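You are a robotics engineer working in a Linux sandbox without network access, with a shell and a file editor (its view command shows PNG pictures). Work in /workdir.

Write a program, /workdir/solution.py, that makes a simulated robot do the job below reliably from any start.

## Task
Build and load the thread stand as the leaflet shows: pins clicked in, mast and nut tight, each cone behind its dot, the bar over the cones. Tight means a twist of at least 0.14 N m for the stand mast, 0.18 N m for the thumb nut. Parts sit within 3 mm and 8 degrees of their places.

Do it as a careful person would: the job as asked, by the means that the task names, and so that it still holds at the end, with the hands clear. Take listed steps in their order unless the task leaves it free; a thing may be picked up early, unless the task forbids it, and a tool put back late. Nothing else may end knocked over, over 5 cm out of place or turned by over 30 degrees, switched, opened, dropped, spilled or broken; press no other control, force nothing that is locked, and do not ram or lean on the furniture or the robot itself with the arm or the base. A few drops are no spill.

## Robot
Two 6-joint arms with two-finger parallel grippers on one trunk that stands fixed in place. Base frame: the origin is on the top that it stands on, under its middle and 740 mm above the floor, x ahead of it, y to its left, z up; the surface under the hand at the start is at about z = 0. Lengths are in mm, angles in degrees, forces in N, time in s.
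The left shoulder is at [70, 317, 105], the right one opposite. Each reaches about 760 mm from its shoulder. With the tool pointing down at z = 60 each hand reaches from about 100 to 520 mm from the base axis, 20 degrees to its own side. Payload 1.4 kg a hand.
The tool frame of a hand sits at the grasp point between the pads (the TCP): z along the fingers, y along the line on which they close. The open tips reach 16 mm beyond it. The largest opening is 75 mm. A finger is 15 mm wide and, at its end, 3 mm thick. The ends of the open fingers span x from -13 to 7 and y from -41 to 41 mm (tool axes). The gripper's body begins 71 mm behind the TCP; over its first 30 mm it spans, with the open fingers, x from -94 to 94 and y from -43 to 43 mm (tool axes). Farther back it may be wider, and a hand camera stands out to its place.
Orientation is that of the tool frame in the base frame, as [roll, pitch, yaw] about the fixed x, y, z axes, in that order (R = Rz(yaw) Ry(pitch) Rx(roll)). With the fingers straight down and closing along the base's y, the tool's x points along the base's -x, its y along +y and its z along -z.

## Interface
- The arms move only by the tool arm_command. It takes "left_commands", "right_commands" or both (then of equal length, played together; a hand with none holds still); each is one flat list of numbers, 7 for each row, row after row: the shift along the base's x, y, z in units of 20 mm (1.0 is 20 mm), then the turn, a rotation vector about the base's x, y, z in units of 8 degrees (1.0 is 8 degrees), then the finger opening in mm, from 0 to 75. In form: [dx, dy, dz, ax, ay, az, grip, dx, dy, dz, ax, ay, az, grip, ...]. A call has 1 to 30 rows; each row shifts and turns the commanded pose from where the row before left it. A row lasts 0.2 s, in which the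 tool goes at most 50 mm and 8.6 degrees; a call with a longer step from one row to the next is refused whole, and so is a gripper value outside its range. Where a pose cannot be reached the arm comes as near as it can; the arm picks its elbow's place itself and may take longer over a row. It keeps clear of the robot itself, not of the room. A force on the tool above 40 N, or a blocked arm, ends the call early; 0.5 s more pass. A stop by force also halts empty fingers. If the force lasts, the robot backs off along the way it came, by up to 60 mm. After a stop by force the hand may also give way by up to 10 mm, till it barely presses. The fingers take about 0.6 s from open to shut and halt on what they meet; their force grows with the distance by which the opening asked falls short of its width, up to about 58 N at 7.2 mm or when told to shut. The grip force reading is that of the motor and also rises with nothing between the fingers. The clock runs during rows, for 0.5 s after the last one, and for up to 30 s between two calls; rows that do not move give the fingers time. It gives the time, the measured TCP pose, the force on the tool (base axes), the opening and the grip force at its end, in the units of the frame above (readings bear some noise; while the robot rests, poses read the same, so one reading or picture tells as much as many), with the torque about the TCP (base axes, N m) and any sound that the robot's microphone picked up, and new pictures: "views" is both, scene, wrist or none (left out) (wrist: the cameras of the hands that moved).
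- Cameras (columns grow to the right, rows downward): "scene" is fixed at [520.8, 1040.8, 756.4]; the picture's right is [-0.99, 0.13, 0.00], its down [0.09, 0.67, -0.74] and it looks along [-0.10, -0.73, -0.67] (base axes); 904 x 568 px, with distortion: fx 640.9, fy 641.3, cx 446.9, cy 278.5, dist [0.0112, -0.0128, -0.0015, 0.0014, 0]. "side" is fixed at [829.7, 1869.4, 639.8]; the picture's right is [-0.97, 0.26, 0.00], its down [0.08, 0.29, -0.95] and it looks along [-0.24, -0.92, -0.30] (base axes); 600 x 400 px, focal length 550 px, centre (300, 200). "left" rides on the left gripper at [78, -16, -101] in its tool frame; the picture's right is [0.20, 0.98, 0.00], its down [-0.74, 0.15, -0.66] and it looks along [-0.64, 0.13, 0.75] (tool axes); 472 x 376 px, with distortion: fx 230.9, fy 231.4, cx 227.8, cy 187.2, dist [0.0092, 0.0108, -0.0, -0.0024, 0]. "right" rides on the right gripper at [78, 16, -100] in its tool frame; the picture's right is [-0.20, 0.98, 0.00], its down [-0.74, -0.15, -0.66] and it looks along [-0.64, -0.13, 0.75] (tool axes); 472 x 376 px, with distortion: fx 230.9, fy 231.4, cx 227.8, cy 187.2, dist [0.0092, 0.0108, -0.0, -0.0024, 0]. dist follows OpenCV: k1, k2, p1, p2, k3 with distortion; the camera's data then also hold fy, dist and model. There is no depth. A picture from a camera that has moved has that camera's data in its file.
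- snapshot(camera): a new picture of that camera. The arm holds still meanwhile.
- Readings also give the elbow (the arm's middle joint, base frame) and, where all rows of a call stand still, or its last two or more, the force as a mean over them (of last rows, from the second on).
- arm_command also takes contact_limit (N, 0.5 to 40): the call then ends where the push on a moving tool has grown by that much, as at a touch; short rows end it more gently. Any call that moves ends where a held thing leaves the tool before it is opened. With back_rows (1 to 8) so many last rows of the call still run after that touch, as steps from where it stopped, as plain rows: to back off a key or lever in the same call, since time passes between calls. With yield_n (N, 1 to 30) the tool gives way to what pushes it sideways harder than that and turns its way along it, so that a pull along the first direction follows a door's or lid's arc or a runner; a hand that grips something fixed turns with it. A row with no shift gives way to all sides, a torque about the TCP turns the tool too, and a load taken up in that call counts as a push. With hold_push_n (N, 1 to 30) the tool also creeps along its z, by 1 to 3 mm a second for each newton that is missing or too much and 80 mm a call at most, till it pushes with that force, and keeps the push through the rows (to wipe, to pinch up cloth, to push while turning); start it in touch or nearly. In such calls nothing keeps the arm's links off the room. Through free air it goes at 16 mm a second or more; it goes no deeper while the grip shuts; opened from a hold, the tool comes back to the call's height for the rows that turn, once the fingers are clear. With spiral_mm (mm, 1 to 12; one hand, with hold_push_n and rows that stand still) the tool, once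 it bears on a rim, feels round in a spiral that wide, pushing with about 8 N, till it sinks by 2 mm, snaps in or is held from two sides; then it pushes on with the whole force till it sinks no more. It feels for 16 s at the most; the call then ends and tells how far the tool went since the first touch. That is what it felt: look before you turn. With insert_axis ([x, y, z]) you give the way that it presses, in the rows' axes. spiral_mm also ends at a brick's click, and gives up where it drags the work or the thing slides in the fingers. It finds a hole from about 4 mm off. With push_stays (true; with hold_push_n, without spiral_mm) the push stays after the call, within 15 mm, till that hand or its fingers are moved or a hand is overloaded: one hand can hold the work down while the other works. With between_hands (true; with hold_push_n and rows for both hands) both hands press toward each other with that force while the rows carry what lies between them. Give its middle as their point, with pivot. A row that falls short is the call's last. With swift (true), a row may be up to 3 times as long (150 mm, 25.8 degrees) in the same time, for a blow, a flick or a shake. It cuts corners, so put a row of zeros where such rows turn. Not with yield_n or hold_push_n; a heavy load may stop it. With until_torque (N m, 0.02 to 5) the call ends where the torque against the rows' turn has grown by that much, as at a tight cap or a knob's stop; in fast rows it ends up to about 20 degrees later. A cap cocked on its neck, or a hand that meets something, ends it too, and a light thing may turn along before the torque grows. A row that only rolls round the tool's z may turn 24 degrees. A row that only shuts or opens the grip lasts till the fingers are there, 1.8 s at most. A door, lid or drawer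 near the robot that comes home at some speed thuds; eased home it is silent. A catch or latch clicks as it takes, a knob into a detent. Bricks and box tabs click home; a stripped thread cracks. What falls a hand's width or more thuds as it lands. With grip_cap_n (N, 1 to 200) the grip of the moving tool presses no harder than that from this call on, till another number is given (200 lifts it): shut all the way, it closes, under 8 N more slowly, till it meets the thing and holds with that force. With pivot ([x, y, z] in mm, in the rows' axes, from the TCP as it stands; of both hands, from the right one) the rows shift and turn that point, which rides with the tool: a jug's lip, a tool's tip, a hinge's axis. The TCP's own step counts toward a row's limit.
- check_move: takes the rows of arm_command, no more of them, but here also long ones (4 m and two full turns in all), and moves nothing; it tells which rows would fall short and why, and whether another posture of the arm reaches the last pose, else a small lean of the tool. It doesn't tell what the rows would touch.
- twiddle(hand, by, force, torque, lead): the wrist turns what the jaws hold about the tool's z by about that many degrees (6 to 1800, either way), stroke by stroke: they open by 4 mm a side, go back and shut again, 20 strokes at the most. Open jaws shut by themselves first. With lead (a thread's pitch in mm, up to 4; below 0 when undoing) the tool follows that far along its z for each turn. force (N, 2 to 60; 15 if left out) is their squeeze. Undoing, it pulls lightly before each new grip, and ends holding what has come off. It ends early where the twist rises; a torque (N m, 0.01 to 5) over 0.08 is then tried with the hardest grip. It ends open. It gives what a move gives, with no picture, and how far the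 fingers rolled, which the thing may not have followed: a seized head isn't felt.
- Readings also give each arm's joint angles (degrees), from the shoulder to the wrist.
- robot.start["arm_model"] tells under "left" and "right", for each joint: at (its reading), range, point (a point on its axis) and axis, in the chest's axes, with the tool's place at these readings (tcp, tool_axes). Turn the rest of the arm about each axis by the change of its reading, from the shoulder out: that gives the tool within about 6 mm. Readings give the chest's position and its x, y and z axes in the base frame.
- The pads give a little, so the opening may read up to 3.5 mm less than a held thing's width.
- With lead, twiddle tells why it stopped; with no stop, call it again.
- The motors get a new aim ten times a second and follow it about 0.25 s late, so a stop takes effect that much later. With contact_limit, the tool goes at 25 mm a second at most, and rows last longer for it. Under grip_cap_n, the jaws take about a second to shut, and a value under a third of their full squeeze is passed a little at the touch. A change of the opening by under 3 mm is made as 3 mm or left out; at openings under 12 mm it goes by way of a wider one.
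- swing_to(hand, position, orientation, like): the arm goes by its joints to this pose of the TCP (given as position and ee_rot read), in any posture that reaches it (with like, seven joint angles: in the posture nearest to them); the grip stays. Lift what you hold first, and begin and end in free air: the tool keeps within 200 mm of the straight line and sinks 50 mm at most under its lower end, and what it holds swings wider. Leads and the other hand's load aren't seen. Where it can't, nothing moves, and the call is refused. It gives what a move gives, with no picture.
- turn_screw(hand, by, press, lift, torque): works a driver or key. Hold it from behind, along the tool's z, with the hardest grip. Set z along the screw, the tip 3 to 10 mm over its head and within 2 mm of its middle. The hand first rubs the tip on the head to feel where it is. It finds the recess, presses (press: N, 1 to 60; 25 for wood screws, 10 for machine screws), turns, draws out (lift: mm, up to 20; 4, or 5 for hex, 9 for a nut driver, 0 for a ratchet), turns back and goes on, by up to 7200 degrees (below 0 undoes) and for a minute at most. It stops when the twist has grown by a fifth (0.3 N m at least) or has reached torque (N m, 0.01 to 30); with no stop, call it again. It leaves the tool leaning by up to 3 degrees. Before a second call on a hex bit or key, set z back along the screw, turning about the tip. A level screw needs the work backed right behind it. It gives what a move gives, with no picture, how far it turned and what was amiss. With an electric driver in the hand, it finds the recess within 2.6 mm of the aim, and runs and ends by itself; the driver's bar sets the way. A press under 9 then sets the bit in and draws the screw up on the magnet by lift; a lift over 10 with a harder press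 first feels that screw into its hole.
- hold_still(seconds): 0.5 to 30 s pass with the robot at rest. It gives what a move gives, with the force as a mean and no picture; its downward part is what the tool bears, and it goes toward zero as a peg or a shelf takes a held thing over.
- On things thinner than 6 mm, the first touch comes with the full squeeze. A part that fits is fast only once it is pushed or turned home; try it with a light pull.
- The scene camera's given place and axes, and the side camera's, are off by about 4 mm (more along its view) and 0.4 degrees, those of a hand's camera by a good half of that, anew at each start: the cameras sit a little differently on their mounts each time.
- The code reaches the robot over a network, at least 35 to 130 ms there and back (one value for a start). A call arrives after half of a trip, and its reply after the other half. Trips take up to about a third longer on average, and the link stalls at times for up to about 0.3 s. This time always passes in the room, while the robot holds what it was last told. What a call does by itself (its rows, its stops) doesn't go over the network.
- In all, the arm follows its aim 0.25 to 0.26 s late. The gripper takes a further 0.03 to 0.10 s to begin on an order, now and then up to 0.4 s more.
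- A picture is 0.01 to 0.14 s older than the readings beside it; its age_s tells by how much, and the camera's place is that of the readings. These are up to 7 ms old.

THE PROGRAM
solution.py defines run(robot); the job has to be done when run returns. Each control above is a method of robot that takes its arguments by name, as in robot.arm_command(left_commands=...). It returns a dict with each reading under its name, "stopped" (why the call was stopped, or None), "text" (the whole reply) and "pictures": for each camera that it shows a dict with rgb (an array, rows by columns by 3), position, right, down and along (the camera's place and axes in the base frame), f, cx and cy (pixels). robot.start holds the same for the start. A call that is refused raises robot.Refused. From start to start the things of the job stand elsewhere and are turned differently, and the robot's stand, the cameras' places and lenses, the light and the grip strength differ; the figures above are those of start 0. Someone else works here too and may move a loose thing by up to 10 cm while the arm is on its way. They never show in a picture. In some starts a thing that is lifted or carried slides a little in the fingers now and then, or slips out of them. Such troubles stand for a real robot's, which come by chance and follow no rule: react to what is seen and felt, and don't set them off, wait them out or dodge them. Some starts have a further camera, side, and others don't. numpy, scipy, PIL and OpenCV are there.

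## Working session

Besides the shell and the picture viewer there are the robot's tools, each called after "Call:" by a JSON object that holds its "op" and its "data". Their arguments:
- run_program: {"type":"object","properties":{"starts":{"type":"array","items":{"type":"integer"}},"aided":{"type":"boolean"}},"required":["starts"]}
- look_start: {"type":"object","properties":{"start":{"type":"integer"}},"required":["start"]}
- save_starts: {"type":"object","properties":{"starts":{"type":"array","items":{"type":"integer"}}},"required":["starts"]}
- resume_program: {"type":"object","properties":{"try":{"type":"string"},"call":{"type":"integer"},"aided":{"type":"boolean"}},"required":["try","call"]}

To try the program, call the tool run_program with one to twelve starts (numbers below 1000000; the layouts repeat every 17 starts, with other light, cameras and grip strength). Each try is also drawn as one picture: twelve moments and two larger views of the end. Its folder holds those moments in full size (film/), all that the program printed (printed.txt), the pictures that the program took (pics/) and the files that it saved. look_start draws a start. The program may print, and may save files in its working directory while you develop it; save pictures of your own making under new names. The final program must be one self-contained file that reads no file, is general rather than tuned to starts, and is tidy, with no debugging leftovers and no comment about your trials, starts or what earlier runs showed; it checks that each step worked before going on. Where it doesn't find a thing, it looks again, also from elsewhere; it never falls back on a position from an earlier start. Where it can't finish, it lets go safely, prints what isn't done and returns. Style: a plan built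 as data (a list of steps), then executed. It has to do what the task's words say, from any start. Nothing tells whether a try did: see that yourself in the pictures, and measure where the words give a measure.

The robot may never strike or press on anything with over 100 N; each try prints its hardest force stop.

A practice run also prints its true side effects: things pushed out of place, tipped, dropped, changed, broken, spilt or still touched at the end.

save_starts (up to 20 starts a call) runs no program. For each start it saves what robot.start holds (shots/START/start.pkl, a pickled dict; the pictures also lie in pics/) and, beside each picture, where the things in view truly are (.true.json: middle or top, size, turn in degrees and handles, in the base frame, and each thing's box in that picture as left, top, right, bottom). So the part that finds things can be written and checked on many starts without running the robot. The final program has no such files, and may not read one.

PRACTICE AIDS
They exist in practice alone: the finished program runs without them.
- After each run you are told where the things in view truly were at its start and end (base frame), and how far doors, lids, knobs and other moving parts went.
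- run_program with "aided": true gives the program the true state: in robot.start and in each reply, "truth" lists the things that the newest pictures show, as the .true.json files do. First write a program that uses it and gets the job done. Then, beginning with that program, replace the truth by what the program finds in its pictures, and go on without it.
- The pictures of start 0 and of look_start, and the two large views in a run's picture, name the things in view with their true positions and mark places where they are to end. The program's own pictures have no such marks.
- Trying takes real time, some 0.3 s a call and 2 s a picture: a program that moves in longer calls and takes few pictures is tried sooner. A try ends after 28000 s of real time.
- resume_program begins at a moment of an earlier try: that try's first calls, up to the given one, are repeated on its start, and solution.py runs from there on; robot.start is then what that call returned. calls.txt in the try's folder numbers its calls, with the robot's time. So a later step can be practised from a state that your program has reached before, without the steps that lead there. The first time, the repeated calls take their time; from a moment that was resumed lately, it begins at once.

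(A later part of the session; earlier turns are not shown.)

```bash
cd /workdir; cat dev/src/00_head.py dev/src/90_plan.py
```

```text
"""Build and load the thread stand as its leaflet shows.

One Kalman filter holds the places of all things and the errors of the arms and cameras; it is
updated by fitting the outlines of the things to every picture. The plan is a list of steps. Each
step picks a part, carries it on a collision-free path, homes in by sight, fits it and checks it.
Lengths are in mm, angles in degrees (rotation vectors in radians), forces in N.
"""
import contextlib
import itertools
import re  # DBG
from dataclasses import dataclass, replace

import cv2
import numpy as np
from scipy.sparse.csgraph import dijkstra
from scipy.spatial.distance import cdist
from scipy.spatial.transform import Rotation

UP = np.array([0.0, 0.0, 1.0])
DEG = np.pi / 180


class Trouble(Exception):
    """A part of a step did not work out; thing is what then has to be looked for, if anything."""

    def __init__(self, text, thing=None):
        super().__init__(text)
        self.thing = thing


class Blocked(Trouble):
    """There is no clear way for an arm."""


class Astray(Trouble):
    """A thing is not where it was believed to be."""

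    def __init__(self, thing):
        super().__init__(f"the {thing.name} is not where it was", thing)


class Slipped(Trouble):
    """The held thing has left the fingers."""

    def __init__(self, thing):
        super().__init__(f"the {thing.name} has slipped out of the fingers", thing)


# ---------------------------------------------------------------- rigid motions

def rot(vector):
    return cv2.Rodrigues(np.array(vector, float))[0]


def rotvec(R):
    return Rotation.from_matrix(R).as_rotvec()


def norm(v):
    return np.linalg.norm(v, axis=-1)


def unit(v):
    return v / (norm(v)[..., None] + 1e-12)


def pose(p=(0, 0, 0), R=None, yaw=0.0):
    T = np.eye(4)
    T[:3, :3] = rot(UP * yaw * DEG) if R is None else R
    T[:3, 3] = p
    return T


def inv(T):
    return pose(-T[:3, :3].T @ T[:3, 3], T[:3, :3].T)


def carry(T, points):
    return np.asarray(points, float) @ T[:3, :3].T + T[:3, 3]


def shifted(T, by):
    return pose(T[:3, 3] + by, T[:3, :3])


def turned(T, vector, about):
    R = rot(vector)
    return pose(about + R @ (T[:3, 3] - about), R @ T[:3, :3])


def blend(A, B, t):
    turn = rot(t * rotvec(B[:3, :3] @ A[:3, :3].T))
    return pose(A[:3, 3] + t * (B[:3, 3] - A[:3, 3]), turn @ A[:3, :3])


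def angle_between(A, B):
    return norm(rotvec(B[:3, :3] @ A[:3, :3].T)) / DEG


def bearing(v):
    return np.arctan2(v[1], v[0]) / DEG


def towards(heading):
    return np.array([np.cos(heading * DEG), np.sin(heading * DEG), 0.0])


def wrap(angle, period=360):
    return (angle + period / 2) % period - period / 2


def lying(T):
    return T[2, 2] < 0.7


def tool_pose(p, heading, pitch):
    """The fingers close along a level line and lean from straight down towards the heading."""
    return pose(p, rot(UP * heading * DEG) @ rot((0, -pitch * DEG, 0)) @ np.diag([-1.0, 1, -1]))


# ---------------------------------------------------------------- the plan

@dataclass(frozen=True)
class Step:
    """A part and its place on the plate."""
    kind: str
    foot: tuple  # in the plate's frame
    mouth: float  # how far above its place the part meets what guides it there
    fastening: str = None
    dot: int = None  # the dot whose colour the part has to have

    def __str__(self):
        return f"the {self.kind} at {self.foot[1]:.0f} mm along the row"


PIN_FOOT, FLANGE = 16.0, 4.0
PIN_TOP, BAR_FOOT = PIN_FOOT + PIN_LENGTH, BOSS_TOP + MAST_SHOULDER
PLAN = [
    Step("mast", (ROW_X, 0, BOSS_TOP), STUD_TOP - BOSS_TOP, "screw"),
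    *(Step("pin", (ROW_X, y, PIN_FOOT), BOSS_TOP - PIN_FOOT, "click") for y in STATIONS),
    *(Step("holder", (ROW_X, y, BOSS_TOP), PIN_TOP - BOSS_TOP) for y in STATIONS),
    *(Step("cone", (ROW_X, STATIONS[k], BOSS_TOP + FLANGE), PIN_TOP - BOSS_TOP - FLANGE, "centre", k)
      for k in (1, 2, 0, 3)),
    Step("bar", (ROW_X, 0, BAR_FOOT), MAST_LENGTH - MAST_SHOULDER, "swivel"),
    Step("nut", (ROW_X, 0, BAR_FOOT + 10), MAST_LENGTH - MAST_SHOULDER - 10, "screw"),
    Step("cushion", (RING_X, 0, PLATE_TOP), 7.2),
]
ATTEMPTS = 8


class Job(Builder):
    """Carries out the plan."""

    def __init__(self, robot):
        super().__init__(robot)
        self.carry, self.source = None, None  # the carry under way, and where its thing came from
        self.fastened, self.done = set(), set()  # steps before and after their inspection

    def part_at(self, step):
        """The part that is believed to be at a step's place, if any."""
        return next((t for t in self.things if t.kind == step.kind and t.parent is self.plate
                     and norm(t.value[:2, 3] - step.foot[:2]) < 15), None)

    def seat_reaches(self, step, thing):
        """The reaches for putting a part at its place; a fallen one is stood on the table first."""
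        if fallen(thing):
            spots = itertools.islice(free_spots(self, thing, (), pose()), 25)
            return puts(self, thing, grip_for(thing), spots)
        if thing.parent is self.plate:
            yaws = [bearing(thing.value[:3, 0])]
        else:
            yaws = range(0, 180, 15) if step.fastening == "swivel" else [0]
        places = [Fixed(self.plate, self.plate.pose() @ pose(step.foot, yaw=yaw)) for yaw in yaws]
        return puts(self, thing, grip_for(thing), places, step.mouth + HOVER,
                    30 * (step.fastening == "screw"))

    def choose(self, step, later):
        """The carry for a step that leaves the best ones for the later steps of its kind; if none
        is good, the first carry of a relay."""
        colour = None if step.dot is None else self.dots[step.dot]
        parts = [t for t in self.all(step.kind, colour) if t.parent is not self.plate]
        parts = [t for t in parts if fallen(t)][:1] or parts
        steps = [step] + [s for s in later if (s.kind, s.dot) == (step.kind, step.dot)][:len(parts) - 1]
        if not parts:
            raise Trouble(f"there is no {step.kind} left")
        seats = [self.seat_reaches(s, parts[0]) for s in steps]
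        carries = [[best_carry(part, reach, seat) for seat in seats] for part, reach in
                   ((part, takes(self, part, grip_for(part), part)) for part in parts)]
        order = max(itertools.permutations(carries, len(steps)),
                    key=lambda rows: sum(np.clip(row[k].merit, -8, 9) for k, row in enumerate(rows)))
        best = order[0][0]
        merit, thing = best.merit, best.thing
        if merit < 0 and thing.parent is self.table:
            merit, best = max((merit + 3, best), relay(self, thing, seats[0]), key=lambda entry: entry[0])
        if merit < -25:
            raise Blocked(f"no arm can bring the {step.kind} to its place", thing)
        return best

    def pick_up(self, step, later):
        self.review()
        self.carry = carry = self.choose(step, later)
        self.source = Fixed(carry.thing.parent, carry.thing.pose())
        note("CARRY", carry.thing.name, carry.merit, carry.take.arm.side, carry.take.lean, carry.take.spin, carry.put.spin, carry.put.place.pose())  # DBG
        self.take(carry.thing, carry.take)

    def give_back(self):
        """Put the held thing where it came from."""
        self.set_down(replace(self.carry.take, place=self.source),
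                      (RACK_TOP - RACK_FLOOR) * (self.source.parent is self.rack))

    def take_anew(self, step, thing):
        """Grasp a part that is at its place but not yet fastened there."""
        options = self.seat_reaches(step, thing)
        self.carry = best_carry(thing, options, options)
        reach, self.source = self.carry.take, self.carry.take.place
        if reach.merit < -25:
            raise Trouble(f"no arm can get at the {thing.name}")
        note("ANEW", thing.name, reach.merit, reach.lean, thing.value)  # DBG
        self.grasp(thing, reach)

    def fasten(self, step, reach, thing):
        self.lower(reach)
        if step.kind == "mast" and self.source.parent is not self.plate and self.offset(reach)[2] < 2.2:
            raise Trouble("the mast has gone down beside its stud")
        if step.fastening == "click":
            self.click(reach)
        if step.fastening == "centre":
            self.centre(reach)
        height = self.offset(reach)[2] if step.fastening == "screw" else 0
        play = 1.2 if step.fastening == "centre" else 0.4
        self.settle_in(reach, height, spread(play, 1.5, 0.5, 3 * bool(thing.shape.slabs)))
        if step.fastening == "screw":
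            self.screw(reach, thing, step.foot[2])
        if step.fastening == "click" and "snap" not in self.sounds:
            raise Trouble(f"the {thing.name} did not click")
        self.fastened.add(step)
        self.let_go(reach)

    def inspect(self, step, thing):
        """Make sure by sight that a part sits at its place."""
        view = self.look(self.busy.side)
        for _ in range(3):
            self.reconsider(view, [thing], thing, spread(z=10), 0.12)
            count, share = view.support[thing]
            note("MOUNTED", thing.name, thing.value, count, share)  # DBG
            if count >= 15 and share > 0.55 * thing.plainness:
                break
            view = self.overlook(list(self.arms.values()), thing.at([thing.shape.height * UP]), [1.0])
        else:
            raise Astray(thing)
        if norm(thing.value[:3, 3] - step.foot) > 2.7:
            self.fastened.discard(step)
            self.sounds = ""
            raise Trouble(f"the {thing.name} does not sit right")

    def perform(self, step, later):
        """Do a step, or what is left of it."""
        while step not in self.fastened or not self.part_at(step):
            self.fastened.discard(step)
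            if self.part_at(step):
                self.take_anew(step, self.part_at(step))
            else:
                if not (self.carry and self.carry.put.arm.held):
                    self.pick_up(step, later)
                reach = self.carry.put
                if reach.place.parent is self.table:
                    self.set_down(reach)
                    continue
                self.enter(reach, step.mouth)
            self.fasten(step, self.carry.put, self.carry.thing)
        self.inspect(step, self.part_at(step))
        if step.fastening == "swivel":
            self.swivel(self.part_at(step))
        self.done.add(step)

    def recover(self, trouble):
        """Get the hand into free air, and find what has gone astray."""
        note("TROUBLE", trouble)  # DBG
        arm = self.busy
        if isinstance(trouble, Slipped):
            trouble.thing.hand_over(self.table)
            arm.held = None
        if trouble.thing:
            self.lost = self.rack if trouble.thing.parent is self.rack else trouble.thing
        self.back_off(arm)
        if isinstance(trouble, Blocked) and arm.held:
            self.give_back()
        if self.lost:
            thing, before = self.lost, self.lost.at()
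            places = [Fixed(thing.parent, thing.pose())]
            if self.carry and self.carry.thing is thing:
                places += [self.source, self.carry.put.place]
            self.seek(thing, [place for place in places if place.parent is not self.table])
            if isinstance(trouble, Astray) and norm(thing.at() - before) < 4:
                trouble.thing.plainness *= 0.6

    def achieve(self, step, later):
        trouble = None
        for _ in range(ATTEMPTS):
            try:
                if trouble:
                    self.recover(trouble)
                return self.perform(step, later)
            except Trouble as new:
                trouble = new
        raise trouble

    def work_off(self, pending):
        """Do steps in their order; one whose part is hemmed in waits for the others of its kind."""
        postponed = set()
        while pending:
            step = pending.pop(0)
            checkpoint(self)  # DBG
            try:
                self.achieve(step, pending)
            except Blocked:
                peers = sum(other.kind == step.kind for other in pending)
                if not peers or step in postponed or any(arm.held for arm in self.arms.values()):
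                    raise
                postponed.add(step)
                pending.insert(peers, step)

    def audit(self, plan):
        """Look the finished stand over; if the nut has dragged the bar along, both are to do again."""
        bar, = self.all("bar")
        self.belief.loosen(bar.index, spread(yaw=5))
        self.look("scene")
        holes = bar.at([(0, y, 0) for y in STATIONS])
        self.overlook(list(self.arms.values()), holes, np.ones(len(holes)))
        note("AUDIT", self.skew(bar))  # DBG
        if abs(self.skew(bar)) > 6:
            self.done -= {step for step in plan if step.kind in ("bar", "nut")}
            self.fastened -= {step for step in plan if step.kind == "nut"}

    def stand_back(self):
        """Give back what a hand still holds, and draw both hands away."""
        for arm in self.arms.values():
            with contextlib.suppress(Trouble):
                if arm.held:
                    self.back_off(arm)
                    self.give_back()
            with contextlib.suppress(Trouble):
                if arm.held:
                    self.drop_gently(arm)
                if arm.refuge is not None:
                    self.back_off(arm)
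                built = [t.at() for t in self.things if t.parent is self.plate]
                self.make_way(arm, np.vstack([self.other(arm).balls()[:, :3], *built]))

    def execute(self, plan):
        try:
            self.survey()
            for _ in range(3):
                self.work_off([step for step in plan if step not in self.done])
                self.audit(plan)
                if self.done == set(plan):
                    break
        except Trouble as trouble:
            note("GIVING UP", trouble)  # DBG
            print(f"Giving up: {trouble}.")
        finally:
            self.stand_back()
            undone = [str(step) for step in plan if step not in self.done]
            print("Not done: " + "; ".join(undone) if undone else "The thread stand is built and loaded.")


def run(robot):
    Job(robot).execute(PLAN)
```

```bash
cd /workdir; cat dev/src/80_hands.py dev/src/85_fasten.py
```

```text
# ---------------------------------------------------------------- taking and putting

HOVER = 16.0  # how far above the mouth of its guide a part is brought
SLID = 3.5  # a part that has moved farther in the fingers has lost its place there
# Where to try next when a part has come down on the rim of its guide: ahead of the hand, which its
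# camera judges worst, and to its left.
PROBES = [(0, 0), (-1.5, 0), (1.5, 0), (0, 0), (-3, 0), (3, 0), (0, 1.6), (0, -1.6), (-1.8, 1.6),
          (1.8, -1.6), (1.8, 1.6), (-1.8, -1.6), (-4.5, 0), (4.5, 0)]


class Handler(Surveyor):
    """Takes things, brings them to their places by sight and by touch, and lets them go."""

    def grasp(self, thing, reach):
        arm = reach.arm

        def goal(part=0.0):
            return shifted(reach.tool(thing), part * reach.standoff)

        if not self.other(arm).parked:
            self.make_way(self.other(arm), arm.sweep(arm.angles_for(goal(1))[0]))
        self.travel(arm, arm.angles_for(goal(1))[0], reach.gap)
        self.expect(arm, thing)
        self.settle(arm, goal(1), 5, 8)
        self.steer(arm, goal(0.35))
        self.expect(arm, thing)
        self.steer(arm, goal())
        self.expect(arm, thing, 0.3)
        self.settle(arm, goal(), 2, 2.2)
        self.close_on(reach, thing, reach.grip.squeeze)
        thing.hand_over(arm.tool)
        arm.held, arm.spin, arm.width = thing, reach.spin, reach.grip.width
        arm.pinch = inv(thing.value)[2, 3]
        self.belief.loosen(thing.index, spread(1, 0.3, 1, bool(thing.shape.slabs)))
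        self.centre_in_hand(arm)

    def take(self, thing, reach):
        arm = reach.arm
        self.grasp(thing, reach)
        T = arm.tool.pose()
        self.steer(arm, shifted(T, LIFT * UP + reach.grip.drawback * np.cross(UP, T[:3, 1])), push=0)
        arm.doubt += 2
        self.check_hold(arm)
        if arm.slide() > SLID:
            self.steer(arm, shifted(arm.tool.pose(), arm.slide() * UP), push=0)

    def expect(self, arm, thing, needed=0.45):
        """Make sure that the hand's camera shows a thing where it is believed to be."""
        count, share = self.look(arm.side).support.get(thing, (0, 0))
        if count >= 10 and share < needed * thing.plainness:
            raise Astray(thing)

    def close_on(self, reach, thing, squeeze):
        arm = reach.arm
        self.set_grip(arm, 0, grip_cap_n=squeeze)
        note("closed", thing.name, arm.gap, inv(thing.pose()) @ arm.tool.pose())  # DBG
        if not -6 < arm.gap - reach.grip.width < 0.1 * reach.grip.width:
            raise Astray(thing)

    def check_hold(self, arm):
        """Look whether the thing is still in the hand and where, and the plate still in its place."""
        thing = arm.held
        if arm.gap < arm.width - 8:
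            raise Slipped(thing)
        self.belief.loosen(thing.index, spread(z=0.5))
        view = self.look(arm.side)
        note("inhand", inv(thing.value), arm.gap, "%d/%.2f" % view.support.get(thing))  # DBG
        count, share = view.support.get(self.plate, (0, 0))
        if count >= 60 and share < 0.35 * self.plate.plainness:
            raise Astray(self.plate)

    def holding_at(self, reach, height=0.0, aside=(0, 0, 0)):
        """The tool's pose that has the held thing at some height over its place."""
        arm = reach.arm
        T = reach.place.pose() @ pose(aside, yaw=reach.spin - arm.spin)
        return shifted(T, height * UP) @ inv(arm.held.value)

    def offset(self, reach):
        """Where the held thing's foot is, seen from its place, with z up."""
        T = reach.place.pose()
        return carry(inv(pose(T[:3, 3]) if lying(T) else T), reach.arm.held.at())

    def bring(self, reach, height):
        arm = reach.arm
        self.travel(arm, arm.angles_for(self.holding_at(reach, height))[0])
        self.check_hold(arm)

    def second_opinion(self, reach):
        """Let the other cameras see how the held thing stands to its place."""
        arm, thing = reach.arm, reach.arm.held
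        self.belief.loosen(thing.index, spread(3, 2, 2.5))
        self.centre_in_hand(arm)
        self.look("scene")
        points = np.vstack([thing.at(), reach.place.pose()[:3, 3]])
        self.overlook([self.other(arm)], points, np.ones(2))
        self.busy = arm
        self.check_hold(arm)

    def enter(self, reach, mouth):
        """Bring the held thing into the mouth of its guide. If it has slid in the fingers or does
        not go in at the first few tries, it gets a look from the side."""
        arm = reach.arm
        self.bring(reach, mouth + HOVER)
        if arm.slide() < SLID and self.probe(reach, mouth, PROBES[:3]):
            return
        self.steer(arm, self.holding_at(reach, mouth + HOVER))
        self.second_opinion(reach)
        self.bring(reach, mouth + HOVER)
        if not self.probe(reach, mouth, PROBES):
            raise Trouble(f"the {arm.held.name} did not find its way in")

    def probe(self, reach, mouth, spots):
        """Lower the held thing at one spot after the other; returns whether it went in."""
        arm, thing, self.sounds = reach.arm, reach.arm.held, ""
        self.steer(arm, self.holding_at(reach, mouth + 8))
        self.check_hold(arm)
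        for ahead, left in spots:
            aside = ahead * towards(reach.spin) + left * towards(reach.spin + 90)
            for _ in range(4):
                self.alight(arm, self.holding_at(reach, mouth + 4.5, aside))
                if norm((self.offset(reach) - aside)[:2]) < 1.1:
                    break
            before = self.offset(reach)  # DBG
            here, below = arm.angles_for(np.array([self.holding_at(reach, z, aside)
                                                   for z in (self.offset(reach)[2], mouth - 8)]))
            self.proceed(arm, arm.aim + np.outer(np.linspace(0.2, 1, 5), below - here))
            felt = self.offset(reach)  # DBG
            self.check_hold(arm)
            depth = mouth - self.offset(reach)[2]
            R = rot(-UP * reach.spin * DEG)  # DBG
            note("probe", thing.kind, (ahead, left), R @ before - mouth * UP, R @ felt - mouth * UP, R @ self.offset(reach) - mouth * UP, arm.force[2])  # DBG
            if depth > 2.4:
                return True
            if depth < -2:
                thing.value = thing.value @ pose(depth * UP)
            self.steer(arm, self.holding_at(reach, mouth + 7), push=0)
        return False

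    def lower(self, reach):
        """Go on down, in short steps, till the held thing bears on something."""
        height = self.offset(reach)[2]
        for _ in range(12):
            goal = max(height - 12, -2)
            self.steer(reach.arm, self.holding_at(reach, goal), 8, push=0)
            before, height = height, self.offset(reach)[2]
            note("lower", self.offset(reach), reach.arm.force)  # DBG
            if height < 1.5 or height > (before + goal) / 2:
                return

    def settle_in(self, reach, height, sigma):
        """From now on the held thing counts as standing at its place."""
        arm, place = reach.arm, reach.place
        arm.held.put(place.parent, place.value @ pose(height * UP), sigma)
        arm.held, arm.doubt = None, arm.doubt + 2

    def let_go(self, reach):
        arm = reach.arm
        if arm.grip == 0:
            self.relax(arm)
            self.set_grip(arm, reach.grip.loose)
        arm.refuge = shifted(arm.tool.pose(), reach.standoff)
        self.steer(arm, arm.refuge)

    def set_down(self, reach, mouth=0.0):
        """Put the held thing on the table, or into a socket that is so deep."""
        if mouth:
            self.enter(reach, mouth)
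            self.lower(reach)
            self.settle_in(reach, self.offset(reach)[2], spread(0.4, 1.5, 0.5))
        else:
            self.bring(reach, 25)
            self.lower(reach)
            self.settle_in(reach, 0, spread(3, 0.1, 0.03, 2))
        self.let_go(reach)
        self.look(reach.arm.side)

    def drop_gently(self, arm):
        """Lower the held thing till it touches whatever is below, and open the hand."""
        for height in np.arange(arm.held.at()[2], -5, -20.0):
            if self.play(arm, self.line(arm, shifted(arm.tool.pose(), -min(height + 5, 20) * UP)),
                         contact_limit=12):
                break
        arm.held.hand_over(self.table)
        arm.held, arm.refuge = None, None
        self.back_off(arm)

    def back_off(self, arm):
        """Stop pressing, open an empty hand and go back to free air."""
        self.relax(arm)
        if not arm.held and arm.grip < arm.gap - 2:
            self.set_grip(arm, arm.gap + 20)
        with contextlib.suppress(Trouble):
            self.steer(arm, shifted(arm.tool.pose(), 40 * UP) if arm.refuge is None else arm.refuge)


# ---------------------------------------------------------------- fastening

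TIGHT = {"mast": 0.14, "nut": 0.18}  # N m
TWIST_MARGIN = 0.08
# Points on the edges of the shut fingers, from their tip back.
PUSHER = np.array([(0, 0, 17.0)] + [(x, side * y, z) for z, far, y in
                                    ((17, -5, 3), (11, -10.5, 4), (5, -16, 5), (-1, -21.5, 6), (-7, -27, 7))
                                    for x in (5, far) for side in (-1, 1)])


class Builder(Handler):
    """Fastens the parts that are in their places."""

    def arc(self, reach, thing, start, end, lift=0.0, **options):
        """Turn the hand about a thing's axis from one spin to another, lifted on the way."""
        spins = np.linspace(start, end, 2 + int(abs(end - start) / 5))[1:]
        poses = np.array([reach.tool(thing, spin) for spin in spins])
        poses[:-3, 2, 3] += lift
        self.follow(reach.arm, reach.arm.angles_for(poses), **options)

    def stroke_ends(self, reach, thing):
        """The spins between which the hand can turn freely about a thing."""
        space = Space(self, reach.arm, reach.gap, work=(thing, thing.pose()))
        ends = []
        for sense in (1, -1):
            spins = reach.spin + sense * np.arange(0, 61, 5)
            merit = comfort(space, np.array([reach.tool(thing, spin) for spin in spins]))
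            free = np.cumprod(merit[1:] >= min(0, reach.merit - 2)).sum()
            ends.append(spins[max(free, 3)])
        return ends

    def screw(self, reach, thing, seat):
        """Turn a part clockwise, stroke by stroke, till two strokes in a row end against its seat.
        The squeeze is such that the pads slip before the thread comes to harm."""
        arm, grip, spin = reach.arm, reach.grip, reach.spin
        first, last = self.stroke_ends(reach, thing)
        idle, tight, squeeze = [], 0, grip.squeeze
        for stroke in range(45):
            push = 2 * (stroke < 3)
            self.arc(reach, thing, spin, last, pace=16 if tight or push else 28, push=push)
            twist = arm.torque[2] - np.median(idle or [0.1])
            note("stroke", spin, last, twist, arm.torque[2], arm.force, thing.value[:3, 3])  # DBG
            tight = tight + 1 if twist > TIGHT[thing.kind] + TWIST_MARGIN else 0
            if not tight and twist > 0.15:
                squeeze += 5
            if push or twist > 0.1:
                self.relax(arm)
            self.set_grip(arm, grip.loose)
            spin = reach.spin if tight == 2 else min(last + 30, first) if tight else first
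            self.arc(reach, thing, last, spin, 4, pace=38)
            idle.append(-arm.torque[2])
            self.belief.loosen(thing.index, spread(z=0.5))
            self.expect(arm, thing, 0.3)
            if tight == 2:
                if thing.value[2, 3] > seat + 2.5:
                    raise Trouble(f"the {thing.name} binds above its seat")
                return
            self.settle(arm, reach.tool(thing, spin), 2, 1.5)
            self.close_on(reach, thing, squeeze)
        raise Trouble(f"the {thing.name} does not get tight")

    def centre(self, reach):
        """Set a part that has some play down again till it stands in the middle of its place."""
        for allowed in np.linspace(0.9, 1.8, 11):
            self.check_hold(reach.arm)
            note("centre", self.offset(reach))  # DBG
            if norm(self.offset(reach)[:2]) < allowed:
                return
            self.steer(reach.arm, self.holding_at(reach, 9))
            self.alight(reach.arm, self.holding_at(reach, 4))
            self.lower(reach)

    def skew(self, bar):
        """By how much the bar is turned from the row of the cones."""
        return wrap(bearing((inv(self.plate.pose()) @ bar.pose())[:3, 0]), 180)

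    def shove(self, bar, turn):
        """The arm and the tool's poses with which shut fingers best turn the bar on the mast."""
        best, T = (-99.0, None, None), bar.pose()
        turns = np.linspace(-4 * np.sign(turn), turn, 3 + int(abs(turn) / 5))
        for arm in self.arms.values():
            spaces = [Space(self, arm, 0, alone=True, work=(bar, T @ pose(yaw=turns[k] + 5 * np.sign(turn))))
                      for k in (0, -1)]
            for end, lean in itertools.product((-125, -95, 95, 125), (20, 30, 40)):
                side = np.sign(end * turn)
                poses = []
                for P in (T @ pose(yaw=angle) for angle in turns):
                    tip = carry(P, (side * 11, end, -7))
                    heading = bearing(tip - arm_base(arm.side))
                    tool = tool_pose((0, 0, 0), heading, lean)
                    finger = carry(tool, PUSHER)
                    finger = finger[finger[:, 2] < finger[:, 2].min() + 17]
                    out = side * P[:3, 0]
                    poses.append(shifted(tool, tip - finger[0] - out * ((finger - finger[0]) @ out).min()))
                poses = np.array([shifted(poses[0], 35 * UP), *poses, shifted(poses[-1], 35 * UP)])
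                merit = min(comfort(spaces[0], poses[:2]).min(), comfort(spaces[1], poses[-2:]).min(),
                            ease(arm.angles_for(poses)).min() + 6) + 0.03 * abs(end) \
                    + 4 * (unit(poses[-2, :3, 2] * [1, 1, 0]) @ -out)
                best = max(best, (merit, arm, poses), key=lambda entry: entry[0])
        note("shove", turn, best[0], best[1].side, best[2][1], best[2][-2])  # DBG
        if best[0] < -30:
            raise Trouble("no arm can turn the bar")
        return best[1:]

    def swivel(self, bar):
        """Push the bar round till it lies over the cones."""
        for allowed in np.linspace(1.5, 4, 7):
            self.look("scene")
            skew = self.skew(bar)
            note("skew", skew, bar.value)  # DBG
            if abs(skew) < allowed:
                return
            turn = -skew * (0.92 if abs(skew) > 15 else 1)
            arm, poses = self.shove(bar, turn)
            self.travel(arm, arm.angles_for(poses[0])[0], 0)
            self.look(arm.side)
            self.steer(arm, poses[1])
            self.follow(arm, arm.angles_for(poses[2:-1]), 4)
            bar.value = bar.value @ pose(yaw=turn)
            self.belief.loosen(bar.index, spread(0.2, 0, 0.5, 4))
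            self.steer(arm, poses[-3])
            self.steer(arm, shifted(arm.tool.pose(), 35 * UP))
            self.look(arm.side)
        raise Trouble("the bar does not stay over the cones")

    def click(self, reach):
        """Press a part down harder and harder till it clicks home."""
        arm, rest = reach.arm, reach.arm.aim
        for _ in range(14):
            note("click", arm.force, self.offset(reach))  # DBG
            if ("snap" in self.sounds or arm.force[2] > 33
                    or self.play(arm, arm.aim + np.outer((0.5, 1), arm.give(arm.q, 3)))):
                break
        self.play(arm, rows_along(arm.side, arm.aim, [rest], 20))
```

```bash
cd /workdir; cat dev/src/60_move.py dev/src/70_grasp.py
```

```text
# ---------------------------------------------------------------- keeping clear

BACK_OF_TABLE = 350.0  # in the plate's frame
TRAVEL_MARGIN = 18.0
ELBOW_ROOM = 130.0  # between an arm that is about to work and the other one


class Space:
    """The room that one arm has with its fingers at some gap. With work (a thing and a pose for it),
    the empty hand is at that thing, and its fingertips may come close to what lies under it."""

    def __init__(self, world, arm, gap, floor=0.0, alone=False, work=None):
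        self.arm, self.floor = arm, floor
        self.hand, poses = hand_balls(arm.side, gap), {t: t.pose() for t in world.things}
        if work:
            poses.update([work])
        elif arm.held:
            balls = arm.held.shape.balls()
            balls[:, :3] = carry(arm.held.value, balls[:, :3])
            self.hand = np.vstack([self.hand, balls])
            del poses[arm.held]
        self.slack = np.r_[(self.hand[:, 2] > -10) * 9.0 * bool(work), np.zeros(LINK_BALLS)]
        if work:
            rests = carry(work[1], np.outer(np.linspace(0, lying(work[1]), 8), work[0].shape.height * UP))
        self.solids = {t: (inv(T), t.shape, bool(work) and t.shape.distance(carry(inv(T), rests)).min() < 15)
                       for t, T in poses.items()}
        self.back = inv(world.plate.pose())[0] if world.plate else np.zeros(4)
        other = world.other(arm)
        balls = shoulder_balls(other.side) if alone else other.balls()
        self.robot = np.vstack([POLE_BALLS + [0, 0, 0, 12], balls + [0, 0, 0, 24],
                                guard_balls(other.side)])

    def gaps(self, q):
        """For rows of readings, the least distances from the table and from each thing, and then
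        from the floor that was asked for, the robot and the shunned postures."""
        balls = self.arm.balls_at(q, self.hand)
        centres, radii = balls[..., :3].reshape(-1, 3), balls[..., 3].ravel()
        slack = np.tile(self.slack, len(balls))
        solid = np.full((1 + len(self.solids), len(centres)), 999.0)
        solid[0] = np.minimum(centres[:, 2] + slack, BACK_OF_TABLE - centres @ self.back[:3] - self.back[3])
        for row, (to_local, shape, under) in zip(solid[1:], self.solids.values()):
            local = carry(to_local, centres)
            near = ((local[:, 2] < shape.height + radii + 40)
                    & (norm(local[:, :2]) < shape.radius + radii + 40))
            if near.any():
                row[near] = shape.distance(local[near]) + under * slack[near]
        solid = (solid - radii).reshape(len(solid), len(balls), -1).min(2)
        count = len(self.hand)
        hand = balls[:, :count]
        low = (hand[..., 2] - hand[..., 3] + self.slack[:count]).min(1) - self.floor
        outer = np.concatenate([hand[:, ::3], balls[:, count - 1:-3]], 1)
        apart = cdist(outer[..., :3].reshape(-1, 3), self.robot[:, :3]) - self.robot[:, 3]
        apart = (apart.min(1).reshape(len(balls), -1) - outer[..., 3]).min(1)
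        guard = np.tile(guard_balls(self.arm.side), (len(balls), 1, 1))
        own = np.concatenate([balls[:, -10:] + [0, 0, 0, 10], guard], 1)
        inner = (norm(hand[:, :, None, :3] - own[:, None, :, :3]) - hand[:, :, None, 3]
                 - own[:, None, :, 3]).min((1, 2))
        shunned = 2.5 * cdist(q, self.arm.shunned).min(1, initial=99) - 15
        return np.c_[solid.T, low, apart, inner, shunned]

    def clearance(self, q):
        """The least distance from anything, for rows of readings; -99 where out of range."""
        q = np.atleast_2d(q)
        out, valid = np.full(len(q), -99.0), joint_margin(q) > 1.5
        if valid.any():
            out[valid] = self.gaps(q[valid]).min(1)
        return out

    def marks(self, q):
        """A few points of the arm, side by side, whose shift measures the length of a move."""
        balls = self.arm.balls_at(q, np.array([(0, 0, 0, 0), (80, 0, -100, 0), (0, 60, -60, 0)]))
        return balls[:, [0, 1, 2, 5], :3].reshape(len(balls), -1) / 2

    def passable(self, a, b, margin, ends):
        """Whether the straight way in joint space is clear. Near an end whose gaps are tight, half
        the margin will do, and less still for what makes them so."""
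        length = norm(np.diff(self.marks(np.linspace(a, b, 5)), axis=0)).sum()
        t = np.linspace(0, 1, 3 + int(length / 9))[:, None]
        ramps = np.minimum(ends[0] + 0.12 * length * t, ends[1] + 0.12 * length * (1 - t)) - 1
        needed = np.minimum(ramps, ramps[:, :-4].min(1, keepdims=True).clip(margin / 2, margin))
        q = a + t * (b - a)
        return all((self.gaps(q[k::4]) > needed[k::4]).all() for k in range(min(4, len(q))))

    def route(self, start, goal, rng, margin=TRAVEL_MARGIN):
        """A short clear chain of postures over a random road map, or None. Each link that proves
        blocked makes those like it dearer."""
        ends = self.gaps(np.array([start, goal]))
        if self.passable(start, goal, margin, ends):
            return [goal]
        near = []
        for T in self.arm.tool_at(np.array([start, goal])):
            for k in range(70):
                by = rng.normal(size=3) * k * [0.8, 0.8, 0] + UP * rng.uniform(10, 50 + 2 * k)
                lean = -T[:3, 1] * rng.uniform(0, 0.5 * k) * DEG + UP * rng.normal() * k * 0.4 * DEG
                near.append(shifted(turned(T, lean, T[:3, 3]), by))
        nodes = np.vstack([self.arm.angles_for(np.array(near)), postures(self.arm, rng, 250)])
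        nodes = np.vstack([start, goal, nodes[self.clearance(nodes) > margin + 3]])
        ends = np.vstack([ends, np.full((len(nodes), ends.shape[1]), 99)])
        marks = self.marks(nodes)
        apart, clear = cdist(marks, marks) + 0.6 * cdist(nodes, nodes), set()
        cost, likeness = 25 + apart * (1 + apart / 3000), np.exp(-apart / 100)
        for _ in range(500):
            length, before = dijkstra(cost, indices=1, return_predecessors=True)
            if not np.isfinite(length[0]):
                break
            chain = [0]
            while chain[-1] != 1:
                chain.append(before[chain[-1]])
            for a, b in zip(chain, chain[1:]):
                if (a, b) not in clear and not self.passable(*nodes[[a, b]], margin, ends[[a, b]]):
                    alike = np.outer(likeness[a], likeness[b])
                    cost += 40 * (alike + alike.T)
                    cost[a, b] = cost[b, a] = np.inf
                    break
                clear.add((a, b))
            else:
                return list(nodes[chain[1:]])
        return None


def postures(arm, rng, count, heights=(130, 380), reach=(170, 520), pitches=(5, 65)):
    """Random postures with the fingers' closing line level."""
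    azimuth = -SIGN[arm.side] * rng.uniform(-75, 100, count)
    poses = [tool_pose(arm_base(arm.side) * [1, 1, 0] + rng.uniform(*reach) * towards(a)
                       + UP * rng.uniform(*heights), a + rng.normal() * 35, rng.uniform(*pitches))
             for a in azimuth]
    q = arm.angles_for(np.array(poses))
    return q[(joint_margin(q) > 4) & (q[:, 1] > -40)]


# ---------------------------------------------------------------- moving

def rows_along(side, start, path, pace):
    """The angles at which the rows end that lead through a list of angles, easing in and out."""
    fine = np.vstack([start] + [np.linspace(a, b, 2 + int(np.abs(b - a).max() * 2))[1:]
                                for a, b in zip([start, *path], path)])
    T = forward(side, fine)[0]
    turns = Rotation.from_matrix(T[1:, :3, :3] @ T[:-1, :3, :3].transpose(0, 2, 1)).magnitude()
    steps = np.maximum(norm(np.diff(T[:, :3, 3], axis=0)), turns / DEG * 5.5)
    steps = np.maximum(steps, np.abs(np.diff(fine, axis=0)).max(1) * 4.5) + 1e-9
    way = np.r_[0, np.cumsum(steps)]
    middle = way[1:] - steps / 2
    speed = np.minimum(pace, np.sqrt(40 + 22 * np.minimum(middle, way[-1] - middle)))
    clock = np.r_[0, np.cumsum(steps / speed)]
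    ticks = np.linspace(0, clock[-1], 2 + int(clock[-1]))[1:]
    return np.stack([np.interp(ticks, clock, angles) for angles in fine.T], 1)


def commands(side, start, ends, grip):
    T = forward(side, np.vstack([start, ends]))[0]
    turns = Rotation.from_matrix(T[1:, :3, :3] @ T[:-1, :3, :3].transpose(0, 2, 1)).as_rotvec()
    rows = np.c_[np.diff(T[:, :3, 3], axis=0) / 20, turns / DEG / 8, np.full(len(ends), grip)]
    return {f"{side}_commands": rows.ravel().tolist()}


class Mover(World):
    """Moves the arms: along planned routes, along lines, and in fine steps."""

    def __init__(self, robot):
        super().__init__(robot)
        self.rng, self.busy = np.random.default_rng(0), self.arms["right"]

    def play(self, arm, ends, **options):
        """Command one row for each set of angles; returns why the robot stopped short, if it did."""
        self.busy = arm
        for k in range(0, len(ends), 30):
            part = ends[k:k + 30]
            reply = self.call("arm_command", **options, **commands(arm.side, arm.aim, part, arm.grip))
            arm.aim = part[-1]
            if reply["stopped"] or "out of reach" in reply["text"]:
                arm.aim = arm.q.copy()
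                return reply["stopped"] or "out of reach"
        return None

    def proceed(self, arm, ends):
        stop = self.play(arm, ends)
        if stop == "out of reach":
            arm.shunned = np.vstack([arm.shunned, arm.q])
        if stop and "left the tool" in stop:
            if arm.held:
                raise Slipped(arm.held)
        elif stop:
            raise Trouble(f"the {arm.side} arm fell short ({stop})")

    def follow(self, arm, path, pace=40.0, push=None):
        """Go through a list of angles, leading each joint by the lag of its friction. With push,
        the hand is expected to bear on something, and presses down by that much."""
        aims, before, moved = [], arm.q, np.abs(path[-1] - arm.q).max()
        for q in path:
            way = np.sign(q - before) * (np.abs(q - before) > 0.04)
            arm.way, before = np.where(way, way, arm.way / 2), q
            aims.append(q + arm.lag * arm.way + arm.give(q, push or 0))
        self.proceed(arm, rows_along(arm.side, arm.aim, aims, pace))
        if push is None:
            arm.learn((path[-1] - arm.q).clip(-1.5, 1.5), way, moved)

    def set_grip(self, arm, gap, **options):
        arm.grip = float(np.clip(gap, 0, OPEN))
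        self.play(arm, arm.aim[None], **options)

    def relax(self, arm):
        """Stop pressing and twisting."""
        arm.way = np.zeros(6)
        self.play(arm, rows_along(arm.side, arm.aim, [arm.q], 20))

    def line(self, arm, T):
        """Readings along the straight line from the tool's pose to T."""
        start = arm.tool.pose()
        count = 1 + int(norm(T[:3, 3] - start[:3, 3]) / 10 + angle_between(start, T) / 4)
        q = arm.angles_for(np.array([blend(start, T, (k + 1) / count) for k in range(count)]))
        if joint_margin(q).min() < 0:
            raise Trouble(f"the {arm.side} arm cannot reach along its line")
        return q

    def steer(self, arm, T, pace=12.0, push=None):
        self.follow(arm, self.line(arm, T), pace, push)

    def alight(self, arm, T):
        """Come down to T with a run-up in every joint, so that their friction acts the same way
        each time, and as it will on the way further down."""
        q, above = arm.angles_for(np.array([T, shifted(T, 2 * UP)]))
        self.follow(arm, [above + 0.25 * np.sign(above - q), q], 7)

    def settle(self, arm, T, within, height):
        """Steer until the tool is that near to T, sideways and in height, or nearly so."""
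        for leniency in np.linspace(1, 2.2, 9):
            miss = T[:3, 3] - arm.tool.at()
            note("  settle", miss, angle_between(T, arm.tool.pose()))  # DBG
            if max(norm(miss[:2]) / within, abs(miss[2]) / height,
                   angle_between(T, arm.tool.pose()) / 2) < leniency:
                return
            self.steer(arm, T)
        raise Trouble(f"the {arm.side} hand does not get to its place")

    def travel(self, arm, goal, gap=None, floor=0.0, room=ELBOW_ROOM):
        """Go to a posture by a clear route; the other arm makes way if it has to."""
        gap, other = min(arm.gap, OPEN) if gap is None else gap, self.other(arm)
        if joint_margin(goal) < 0:
            raise Blocked(f"the {arm.side} arm does not reach that far")
        for attempt in range(4):
            if attempt == 1 or attempt == 0 and arm.distance(goal, other) < room:
                self.make_way(other, arm.sweep(goal), floor)
            space = Space(self, arm, max(gap, arm.gap), floor=floor)
            path = space.route(arm.q, goal, self.rng, TRAVEL_MARGIN - 3 * attempt)
            if path:
                arm.parked, arm.refuge = False, None
                if not arm.held:
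                    arm.grip = gap
                self.follow(arm, path, 28 if arm.held else 42)
                arm.refuge = arm.tool.pose()
                return
        raise Blocked(f"there is no clear way for the {arm.side} arm")

    def make_way(self, arm, points, floor=0.0):
        """Draw an arm back to a posture far from some points."""
        space = Space(self, arm, arm.gap, floor=floor)
        q = postures(arm, self.rng, 400, (240, 320), (170, 300))
        mine = arm.balls_at(q, space.hand[::-6])[:, :-3, :3]
        apart = cdist(mine.reshape(-1, 3), points).min(1).reshape(len(q), -1)
        merit = (apart.min(1).clip(0, 330) + 0.3 * apart.clip(0, 330).mean(1) - 0.5 * np.abs(q[:, 0] - 10)
                 - 0.4 * np.abs(q[:, 4] - 90) - 0.3 * np.abs(q[:, 5])
                 + 20 * (space.clearance(q) - TRAVEL_MARGIN - 12).clip(None, 0))
        for k in np.argsort(-merit)[:3]:
            path = space.route(arm.q, q[k], self.rng)
            if path:
                arm.refuge = None
                self.follow(arm, path)
                arm.parked = True
                return

    def rise(self, arm):
        """Lift a hand from its first pose to above all that stands on the table."""
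        T, base = arm.tool.pose(), arm_base(arm.side)
        azimuth = bearing(T[:3, 3] - base)
        lifted = tool_pose(T[:3, 3] + 55 * UP, bearing(-T[:3, 0]), 18)
        high = tool_pose(base * [1, 1, 0] + 290 * towards(azimuth) + 265 * UP, azimuth, 35)
        self.follow(arm, [*self.line(arm, lifted), arm.angles_for(high)[0]], 25)

    def vantage(self, arms, points, worth, floor=0.0):
        """The arm and posture from which a hand's camera sees the most worth of some points."""
        best = (0, None, None)
        for arm in arms:
            q = postures(arm, self.rng, 500, (max(floor, 60) + 30, 330), (130, 460), (-20, 50))
            q = q[Space(self, arm, arm.gap, floor=floor).clearance(q) > TRAVEL_MARGIN + 4]
            for angles, T in zip(q, arm.tool_at(q) @ arm.camera.value):
                merit = worth @ sight(T, points) / (1 + norm(angles - arm.q) / 900)
                best = max(best, (merit, arm, angles), key=lambda entry: entry[0])
        return best[1:]


def sight(camera, points):
    """How well a hand's camera shows points, in the part of its picture clear of the fingers."""
    x, y, z = carry(inv(camera), points).T
    rays = points - camera[:3, 3]
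    steep = np.clip(-unit(rays)[:, 2] / 0.6, 0, 1)
    return ((np.abs(x) < 0.9 * z) & (y > -0.7 * z) & (y < -0.2 * z)) * steep \
        * np.clip(380 / norm(rays), 0, 1) ** 2


# ---------------------------------------------------------------- choosing how to hold things

@dataclass(frozen=True)
class Grip:
    """How a kind of thing is held."""
    height: float  # of the TCP above the thing's foot
    width: float  # of the thing between the pads
    squeeze: float
    lean: float  # the preferred angle between the fingers and the thing's axis
    setback: float = 0.0  # how far the TCP stays short of that axis
    spins: tuple = tuple(range(0, 360, 10))  # directions, in the thing's frame, to reach along
    drawback: float = 0.0  # how far the hand draws back as it lifts
    leans: tuple = tuple(range(5, 56, 5))
    rolls: tuple = (0, 180)  # the spins for a thing that lies on its side
    play: float = 13.0  # between the thing and each open finger

    @property
    def wide(self):
        return self.width + 2 * self.play

    @property
    def loose(self):
        return self.width + 16

    def tool(self, spin, lean):
        """The tool's pose in the thing's frame."""
        return tool_pose(self.height * UP - np.sign(lean) * self.setback * towards(spin), spin, lean)


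GRIPS = {"mast": Grip(134, 24, 40, 25), "pin": Grip(67, 12, 60, 15, leans=tuple(range(5, 36, 5))),
         "holder": Grip(26, 31, 30, 15), "cone": Grip(82, 44, 25, 20),
         "bar": Grip(20, 22, 60, 35, 8, (90, 270)), "nut": Grip(24, 29, 34, 35, 6),
         "cushion": Grip(27.5, 38, 25, 40, 6)}
# Grips that bring in what lies too near or too far for those above.
FETCHING_GRIPS = {"bar": [replace(GRIPS["bar"], setback=70)],
                  "cushion": [Grip(33.5, 38, 15, 55, 14, drawback=15)],
                  "holder": [Grip(31, 31, 20, 55, 12, drawback=15)],
                  "cone": [Grip(82, 44, 25, 55, 10, drawback=15)]}
# Grips that stand a fallen thing up, and those that lay it down again where that can be done.
STEEP, ACROSS = (45, 50, 55, 60, 65, 70), (55, 70, 85, 100, 115, 130, -50, -65, -80, -95, -110, -125)
ROLLED = (0, 18, -18, 180, 198, 162)
RIGHTING_GRIPS = {"cone": Grip(82, 44, 35, 55, 8, leans=STEEP, rolls=ROLLED, play=10),
                  "pin": Grip(60, 12, 60, 55, 12, leans=STEEP),
                  "mast": Grip(134, 24, 60, 55, 7, leans=STEEP),
                  "holder": Grip(26, 31, 30, 60, 7, leans=STEEP),
                  "nut": Grip(13, 29, 34, 55, 8, leans=STEEP),
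                  "cushion": Grip(18, 38, 25, 55, 8, leans=STEEP)}
TURNING_GRIPS = {kind: [replace(grip, lean=100, leans=ACROSS)] for kind, grip in RIGHTING_GRIPS.items()}
TURNING_GRIPS["pin"] += [Grip(height, 12, 60, 100, 12, leans=ACROSS, play=8) for height in (41, 18, 66)]
TURNING_GRIPS["mast"] += [Grip(height, 16, 60, 100, 11, leans=ACROSS, play=8) for height in (95, 65)]
TURNING_GRIPS["cone"] = [replace(TURNING_GRIPS["cone"][0], height=height, width=width, setback=11, play=8)
                         for height, width in ((55, 48), (88, 43), (22, 53))]
LIFT = 32.0


def fallen(thing):
    return thing.kind in FALLEN and lying(thing.pose())


def grip_for(thing):
    return (RIGHTING_GRIPS if fallen(thing) else GRIPS)[thing.kind]


@dataclass
class Reach:
    """One way for an arm to have a thing in hand at some place."""
    merit: float
    arm: Arm = None
    grip: Grip = None
    gap: float = 0.0  # of the open fingers
    place: Fixed = None  # where the thing is, or is to go
    lean: float = 0.0
    spin: float = 0.0
    standoff: np.ndarray = None  # from where the open hand comes, or whither it leaves

    def tool(self, thing, spin=None):
        return thing.pose() @ self.grip.tool(self.spin if spin is None else spin, self.lean)


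NO_REACH = Reach(-99.0, grip=GRIPS["pin"])


def ease(q):
    """A penalty, zero or less, for postures near the arm's limits or with a much bent wrist."""
    q = np.nan_to_num(q)
    straight = 0.25 * (40 - q[..., 2]).clip(0) + 0.6 * (32 - q[..., 2]).clip(0)
    return -(0.8 * (12 - joint_margin(q)).clip(0) + straight
             + 0.05 * np.abs(q[..., 4] - 90) + 0.02 * np.abs(q[..., 5]))


def comfort(space, poses):
    """The merit of poses of the tool, by their room and their posture; -99 where impossible."""
    q = space.arm.angles_for(poses)
    room = space.clearance(q)
    return np.where(room < 3, -99, 3 * (room - 9).clip(None, 0) + 0.5 * room.clip(9, 22) + ease(q))


def reaches(world, arm, thing, grip, gap, place, rise, sweep):
    """For each lean, the best reach at a thing at a place with the fingers open by gap. The thing
    comes or leaves straight up by rise, and is turned by sweep to either side."""
    T = place.pose()
    space = Space(world, arm, gap, alone=True, work=(thing, T))
    options = list(itertools.product(grip.leans, grip.rolls if lying(T) else grip.spins))
    tools = np.array([T @ grip.tool(spin, lean) for lean, spin in options])
    merit, back = np.full(len(options), 99.0), np.cross(UP, tools[:, :3, 1])

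    def worth(poses, room=space):
        out, live = np.full(len(poses), -99.0), merit > -20
        if live.any():
            out[live] = comfort(room, poses[live])
        return out

    def moved(by):
        out = tools.copy()
        out[:, :3, 3] += by
        return out

    for turn in {0, sweep, -sweep, sweep / 2, -sweep / 2}:
        merit = np.minimum(merit, worth(T @ pose(yaw=turn) @ inv(T) @ tools))
    shut = Space(world, arm, grip.width, alone=True, work=(thing, T))
    del shut.solids[thing]
    merit = np.minimum(merit, worth(tools, shut))
    for part in (1, 0.5):
        merit = np.minimum(merit, worth(moved(part * (rise * UP + grip.drawback * back))) + 3)
    top = max(carry(T, piece)[:, 2].max() for piece in thing.shape.hulls)
    ways = [np.outer(top + 40 - tools[:, 2, 3], UP), back * (grip.width / 2 + 45) + 25 * UP]
    exits = [np.min([worth(moved(part * way)) + 4 * part for part in (1, 0.7, 0.35)], 0) - 2 * k
             for k, way in enumerate(ways)]
    merit = np.minimum(merit, np.max(exits, 0))
    best = dict.fromkeys(grip.leans, NO_REACH)
    for k, (lean, spin) in enumerate(options):
        if merit[k] > best[lean].merit:
            best[lean] = Reach(merit[k], arm, grip, gap, place, lean, spin,
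                               ways[np.argmax(exits, 0)[k]][k])
    return list(best.values())


def takes(world, thing, grip, place):
    """The reaches, by arm and lean, for taking a thing that stands at a place."""
    return [reach for arm in world.arms.values()
            for reach in reaches(world, arm, thing, grip, grip.wide, place, LIFT, 0)]


def puts(world, thing, grip, places, rise=LIFT, sweep=0):
    """The reaches, by arm and lean, for putting a thing at the best of some places."""
    found = [[reach for arm in world.arms.values()
              for reach in reaches(world, arm, thing, grip, grip.loose, place, rise, sweep)]
             for place in places]
    return [best_reach(rivals) for rivals in zip(*found)]


@dataclass
class Carry:
    """A thing with a take and a put by the same arm at the same lean."""
    thing: Thing
    take: Reach
    put: Reach

    @property
    def merit(self):
        merits = self.take.merit, self.put.merit
        return min(merits) + 0.2 * max(merits) - 0.12 * abs(abs(self.put.lean) - self.put.grip.lean)


def best_carry(thing, take_reaches, put_reaches):
    return max((Carry(thing, *pair) for pair in zip(take_reaches, put_reaches)), key=lambda c: c.merit)


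def free_spots(world, thing, arms, rest):
    """Places on the bare table within reach of some arms, well away from everything else, for a
    thing that rests there in some pose."""
    balls = thing.shape.balls()
    for _ in range(3000):
        T = world.table.pose() @ pose(world.rng.uniform((170, -400, 0), (600, 400, 0)),
                                      yaw=world.rng.uniform(0, 360)) @ rest
        points = carry(T, balls[:, :3])
        if (points[:, 0].min() > 135 and all(norm(T[:3, 3] - arm_base(a.side)) < 600 for a in arms)
                and all(other.shape.distance(carry(inv(other.pose()), points)).min() > 35
                        for other in world.things if other is not thing)):
            yield Fixed(world.table, T)


def best_reach(options):
    return max(options, key=lambda reach: reach.merit)


def relay(world, thing, put_reaches):
    """The best way in two carries by a spot on the table: its merit and the first carry."""
    usual, best = grip_for(thing), (-99.0, None)
    rest, others = ((FALLEN[thing.kind], TURNING_GRIPS[thing.kind]) if fallen(thing)
                    else (pose(), FETCHING_GRIPS.get(thing.kind, [])))
    first_takes = takes(world, thing, usual, thing)
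    for other in others:
        if best_reach(first_takes).merit < 0:
            first_takes = max(first_takes, takes(world, thing, other, thing),
                              key=lambda options: best_reach(options).merit)
    take, put = best_reach(first_takes), best_reach(put_reaches)
    if min(take.merit, put.merit) < -50:
        return best
    for spot in itertools.islice(free_spots(world, thing, (take.arm, put.arm), rest), 40):
        second = best_carry(thing, takes(world, thing, usual, spot), put_reaches)
        if second.merit > best[0]:
            first = best_carry(thing, first_takes, puts(world, thing, take.grip, [spot]))
            best = max(best, (min(first.merit, second.merit), first), key=lambda entry: entry[0])
        if best[0] > min(5, take.merit - 2, put.merit - 2):
            break
    return best
```

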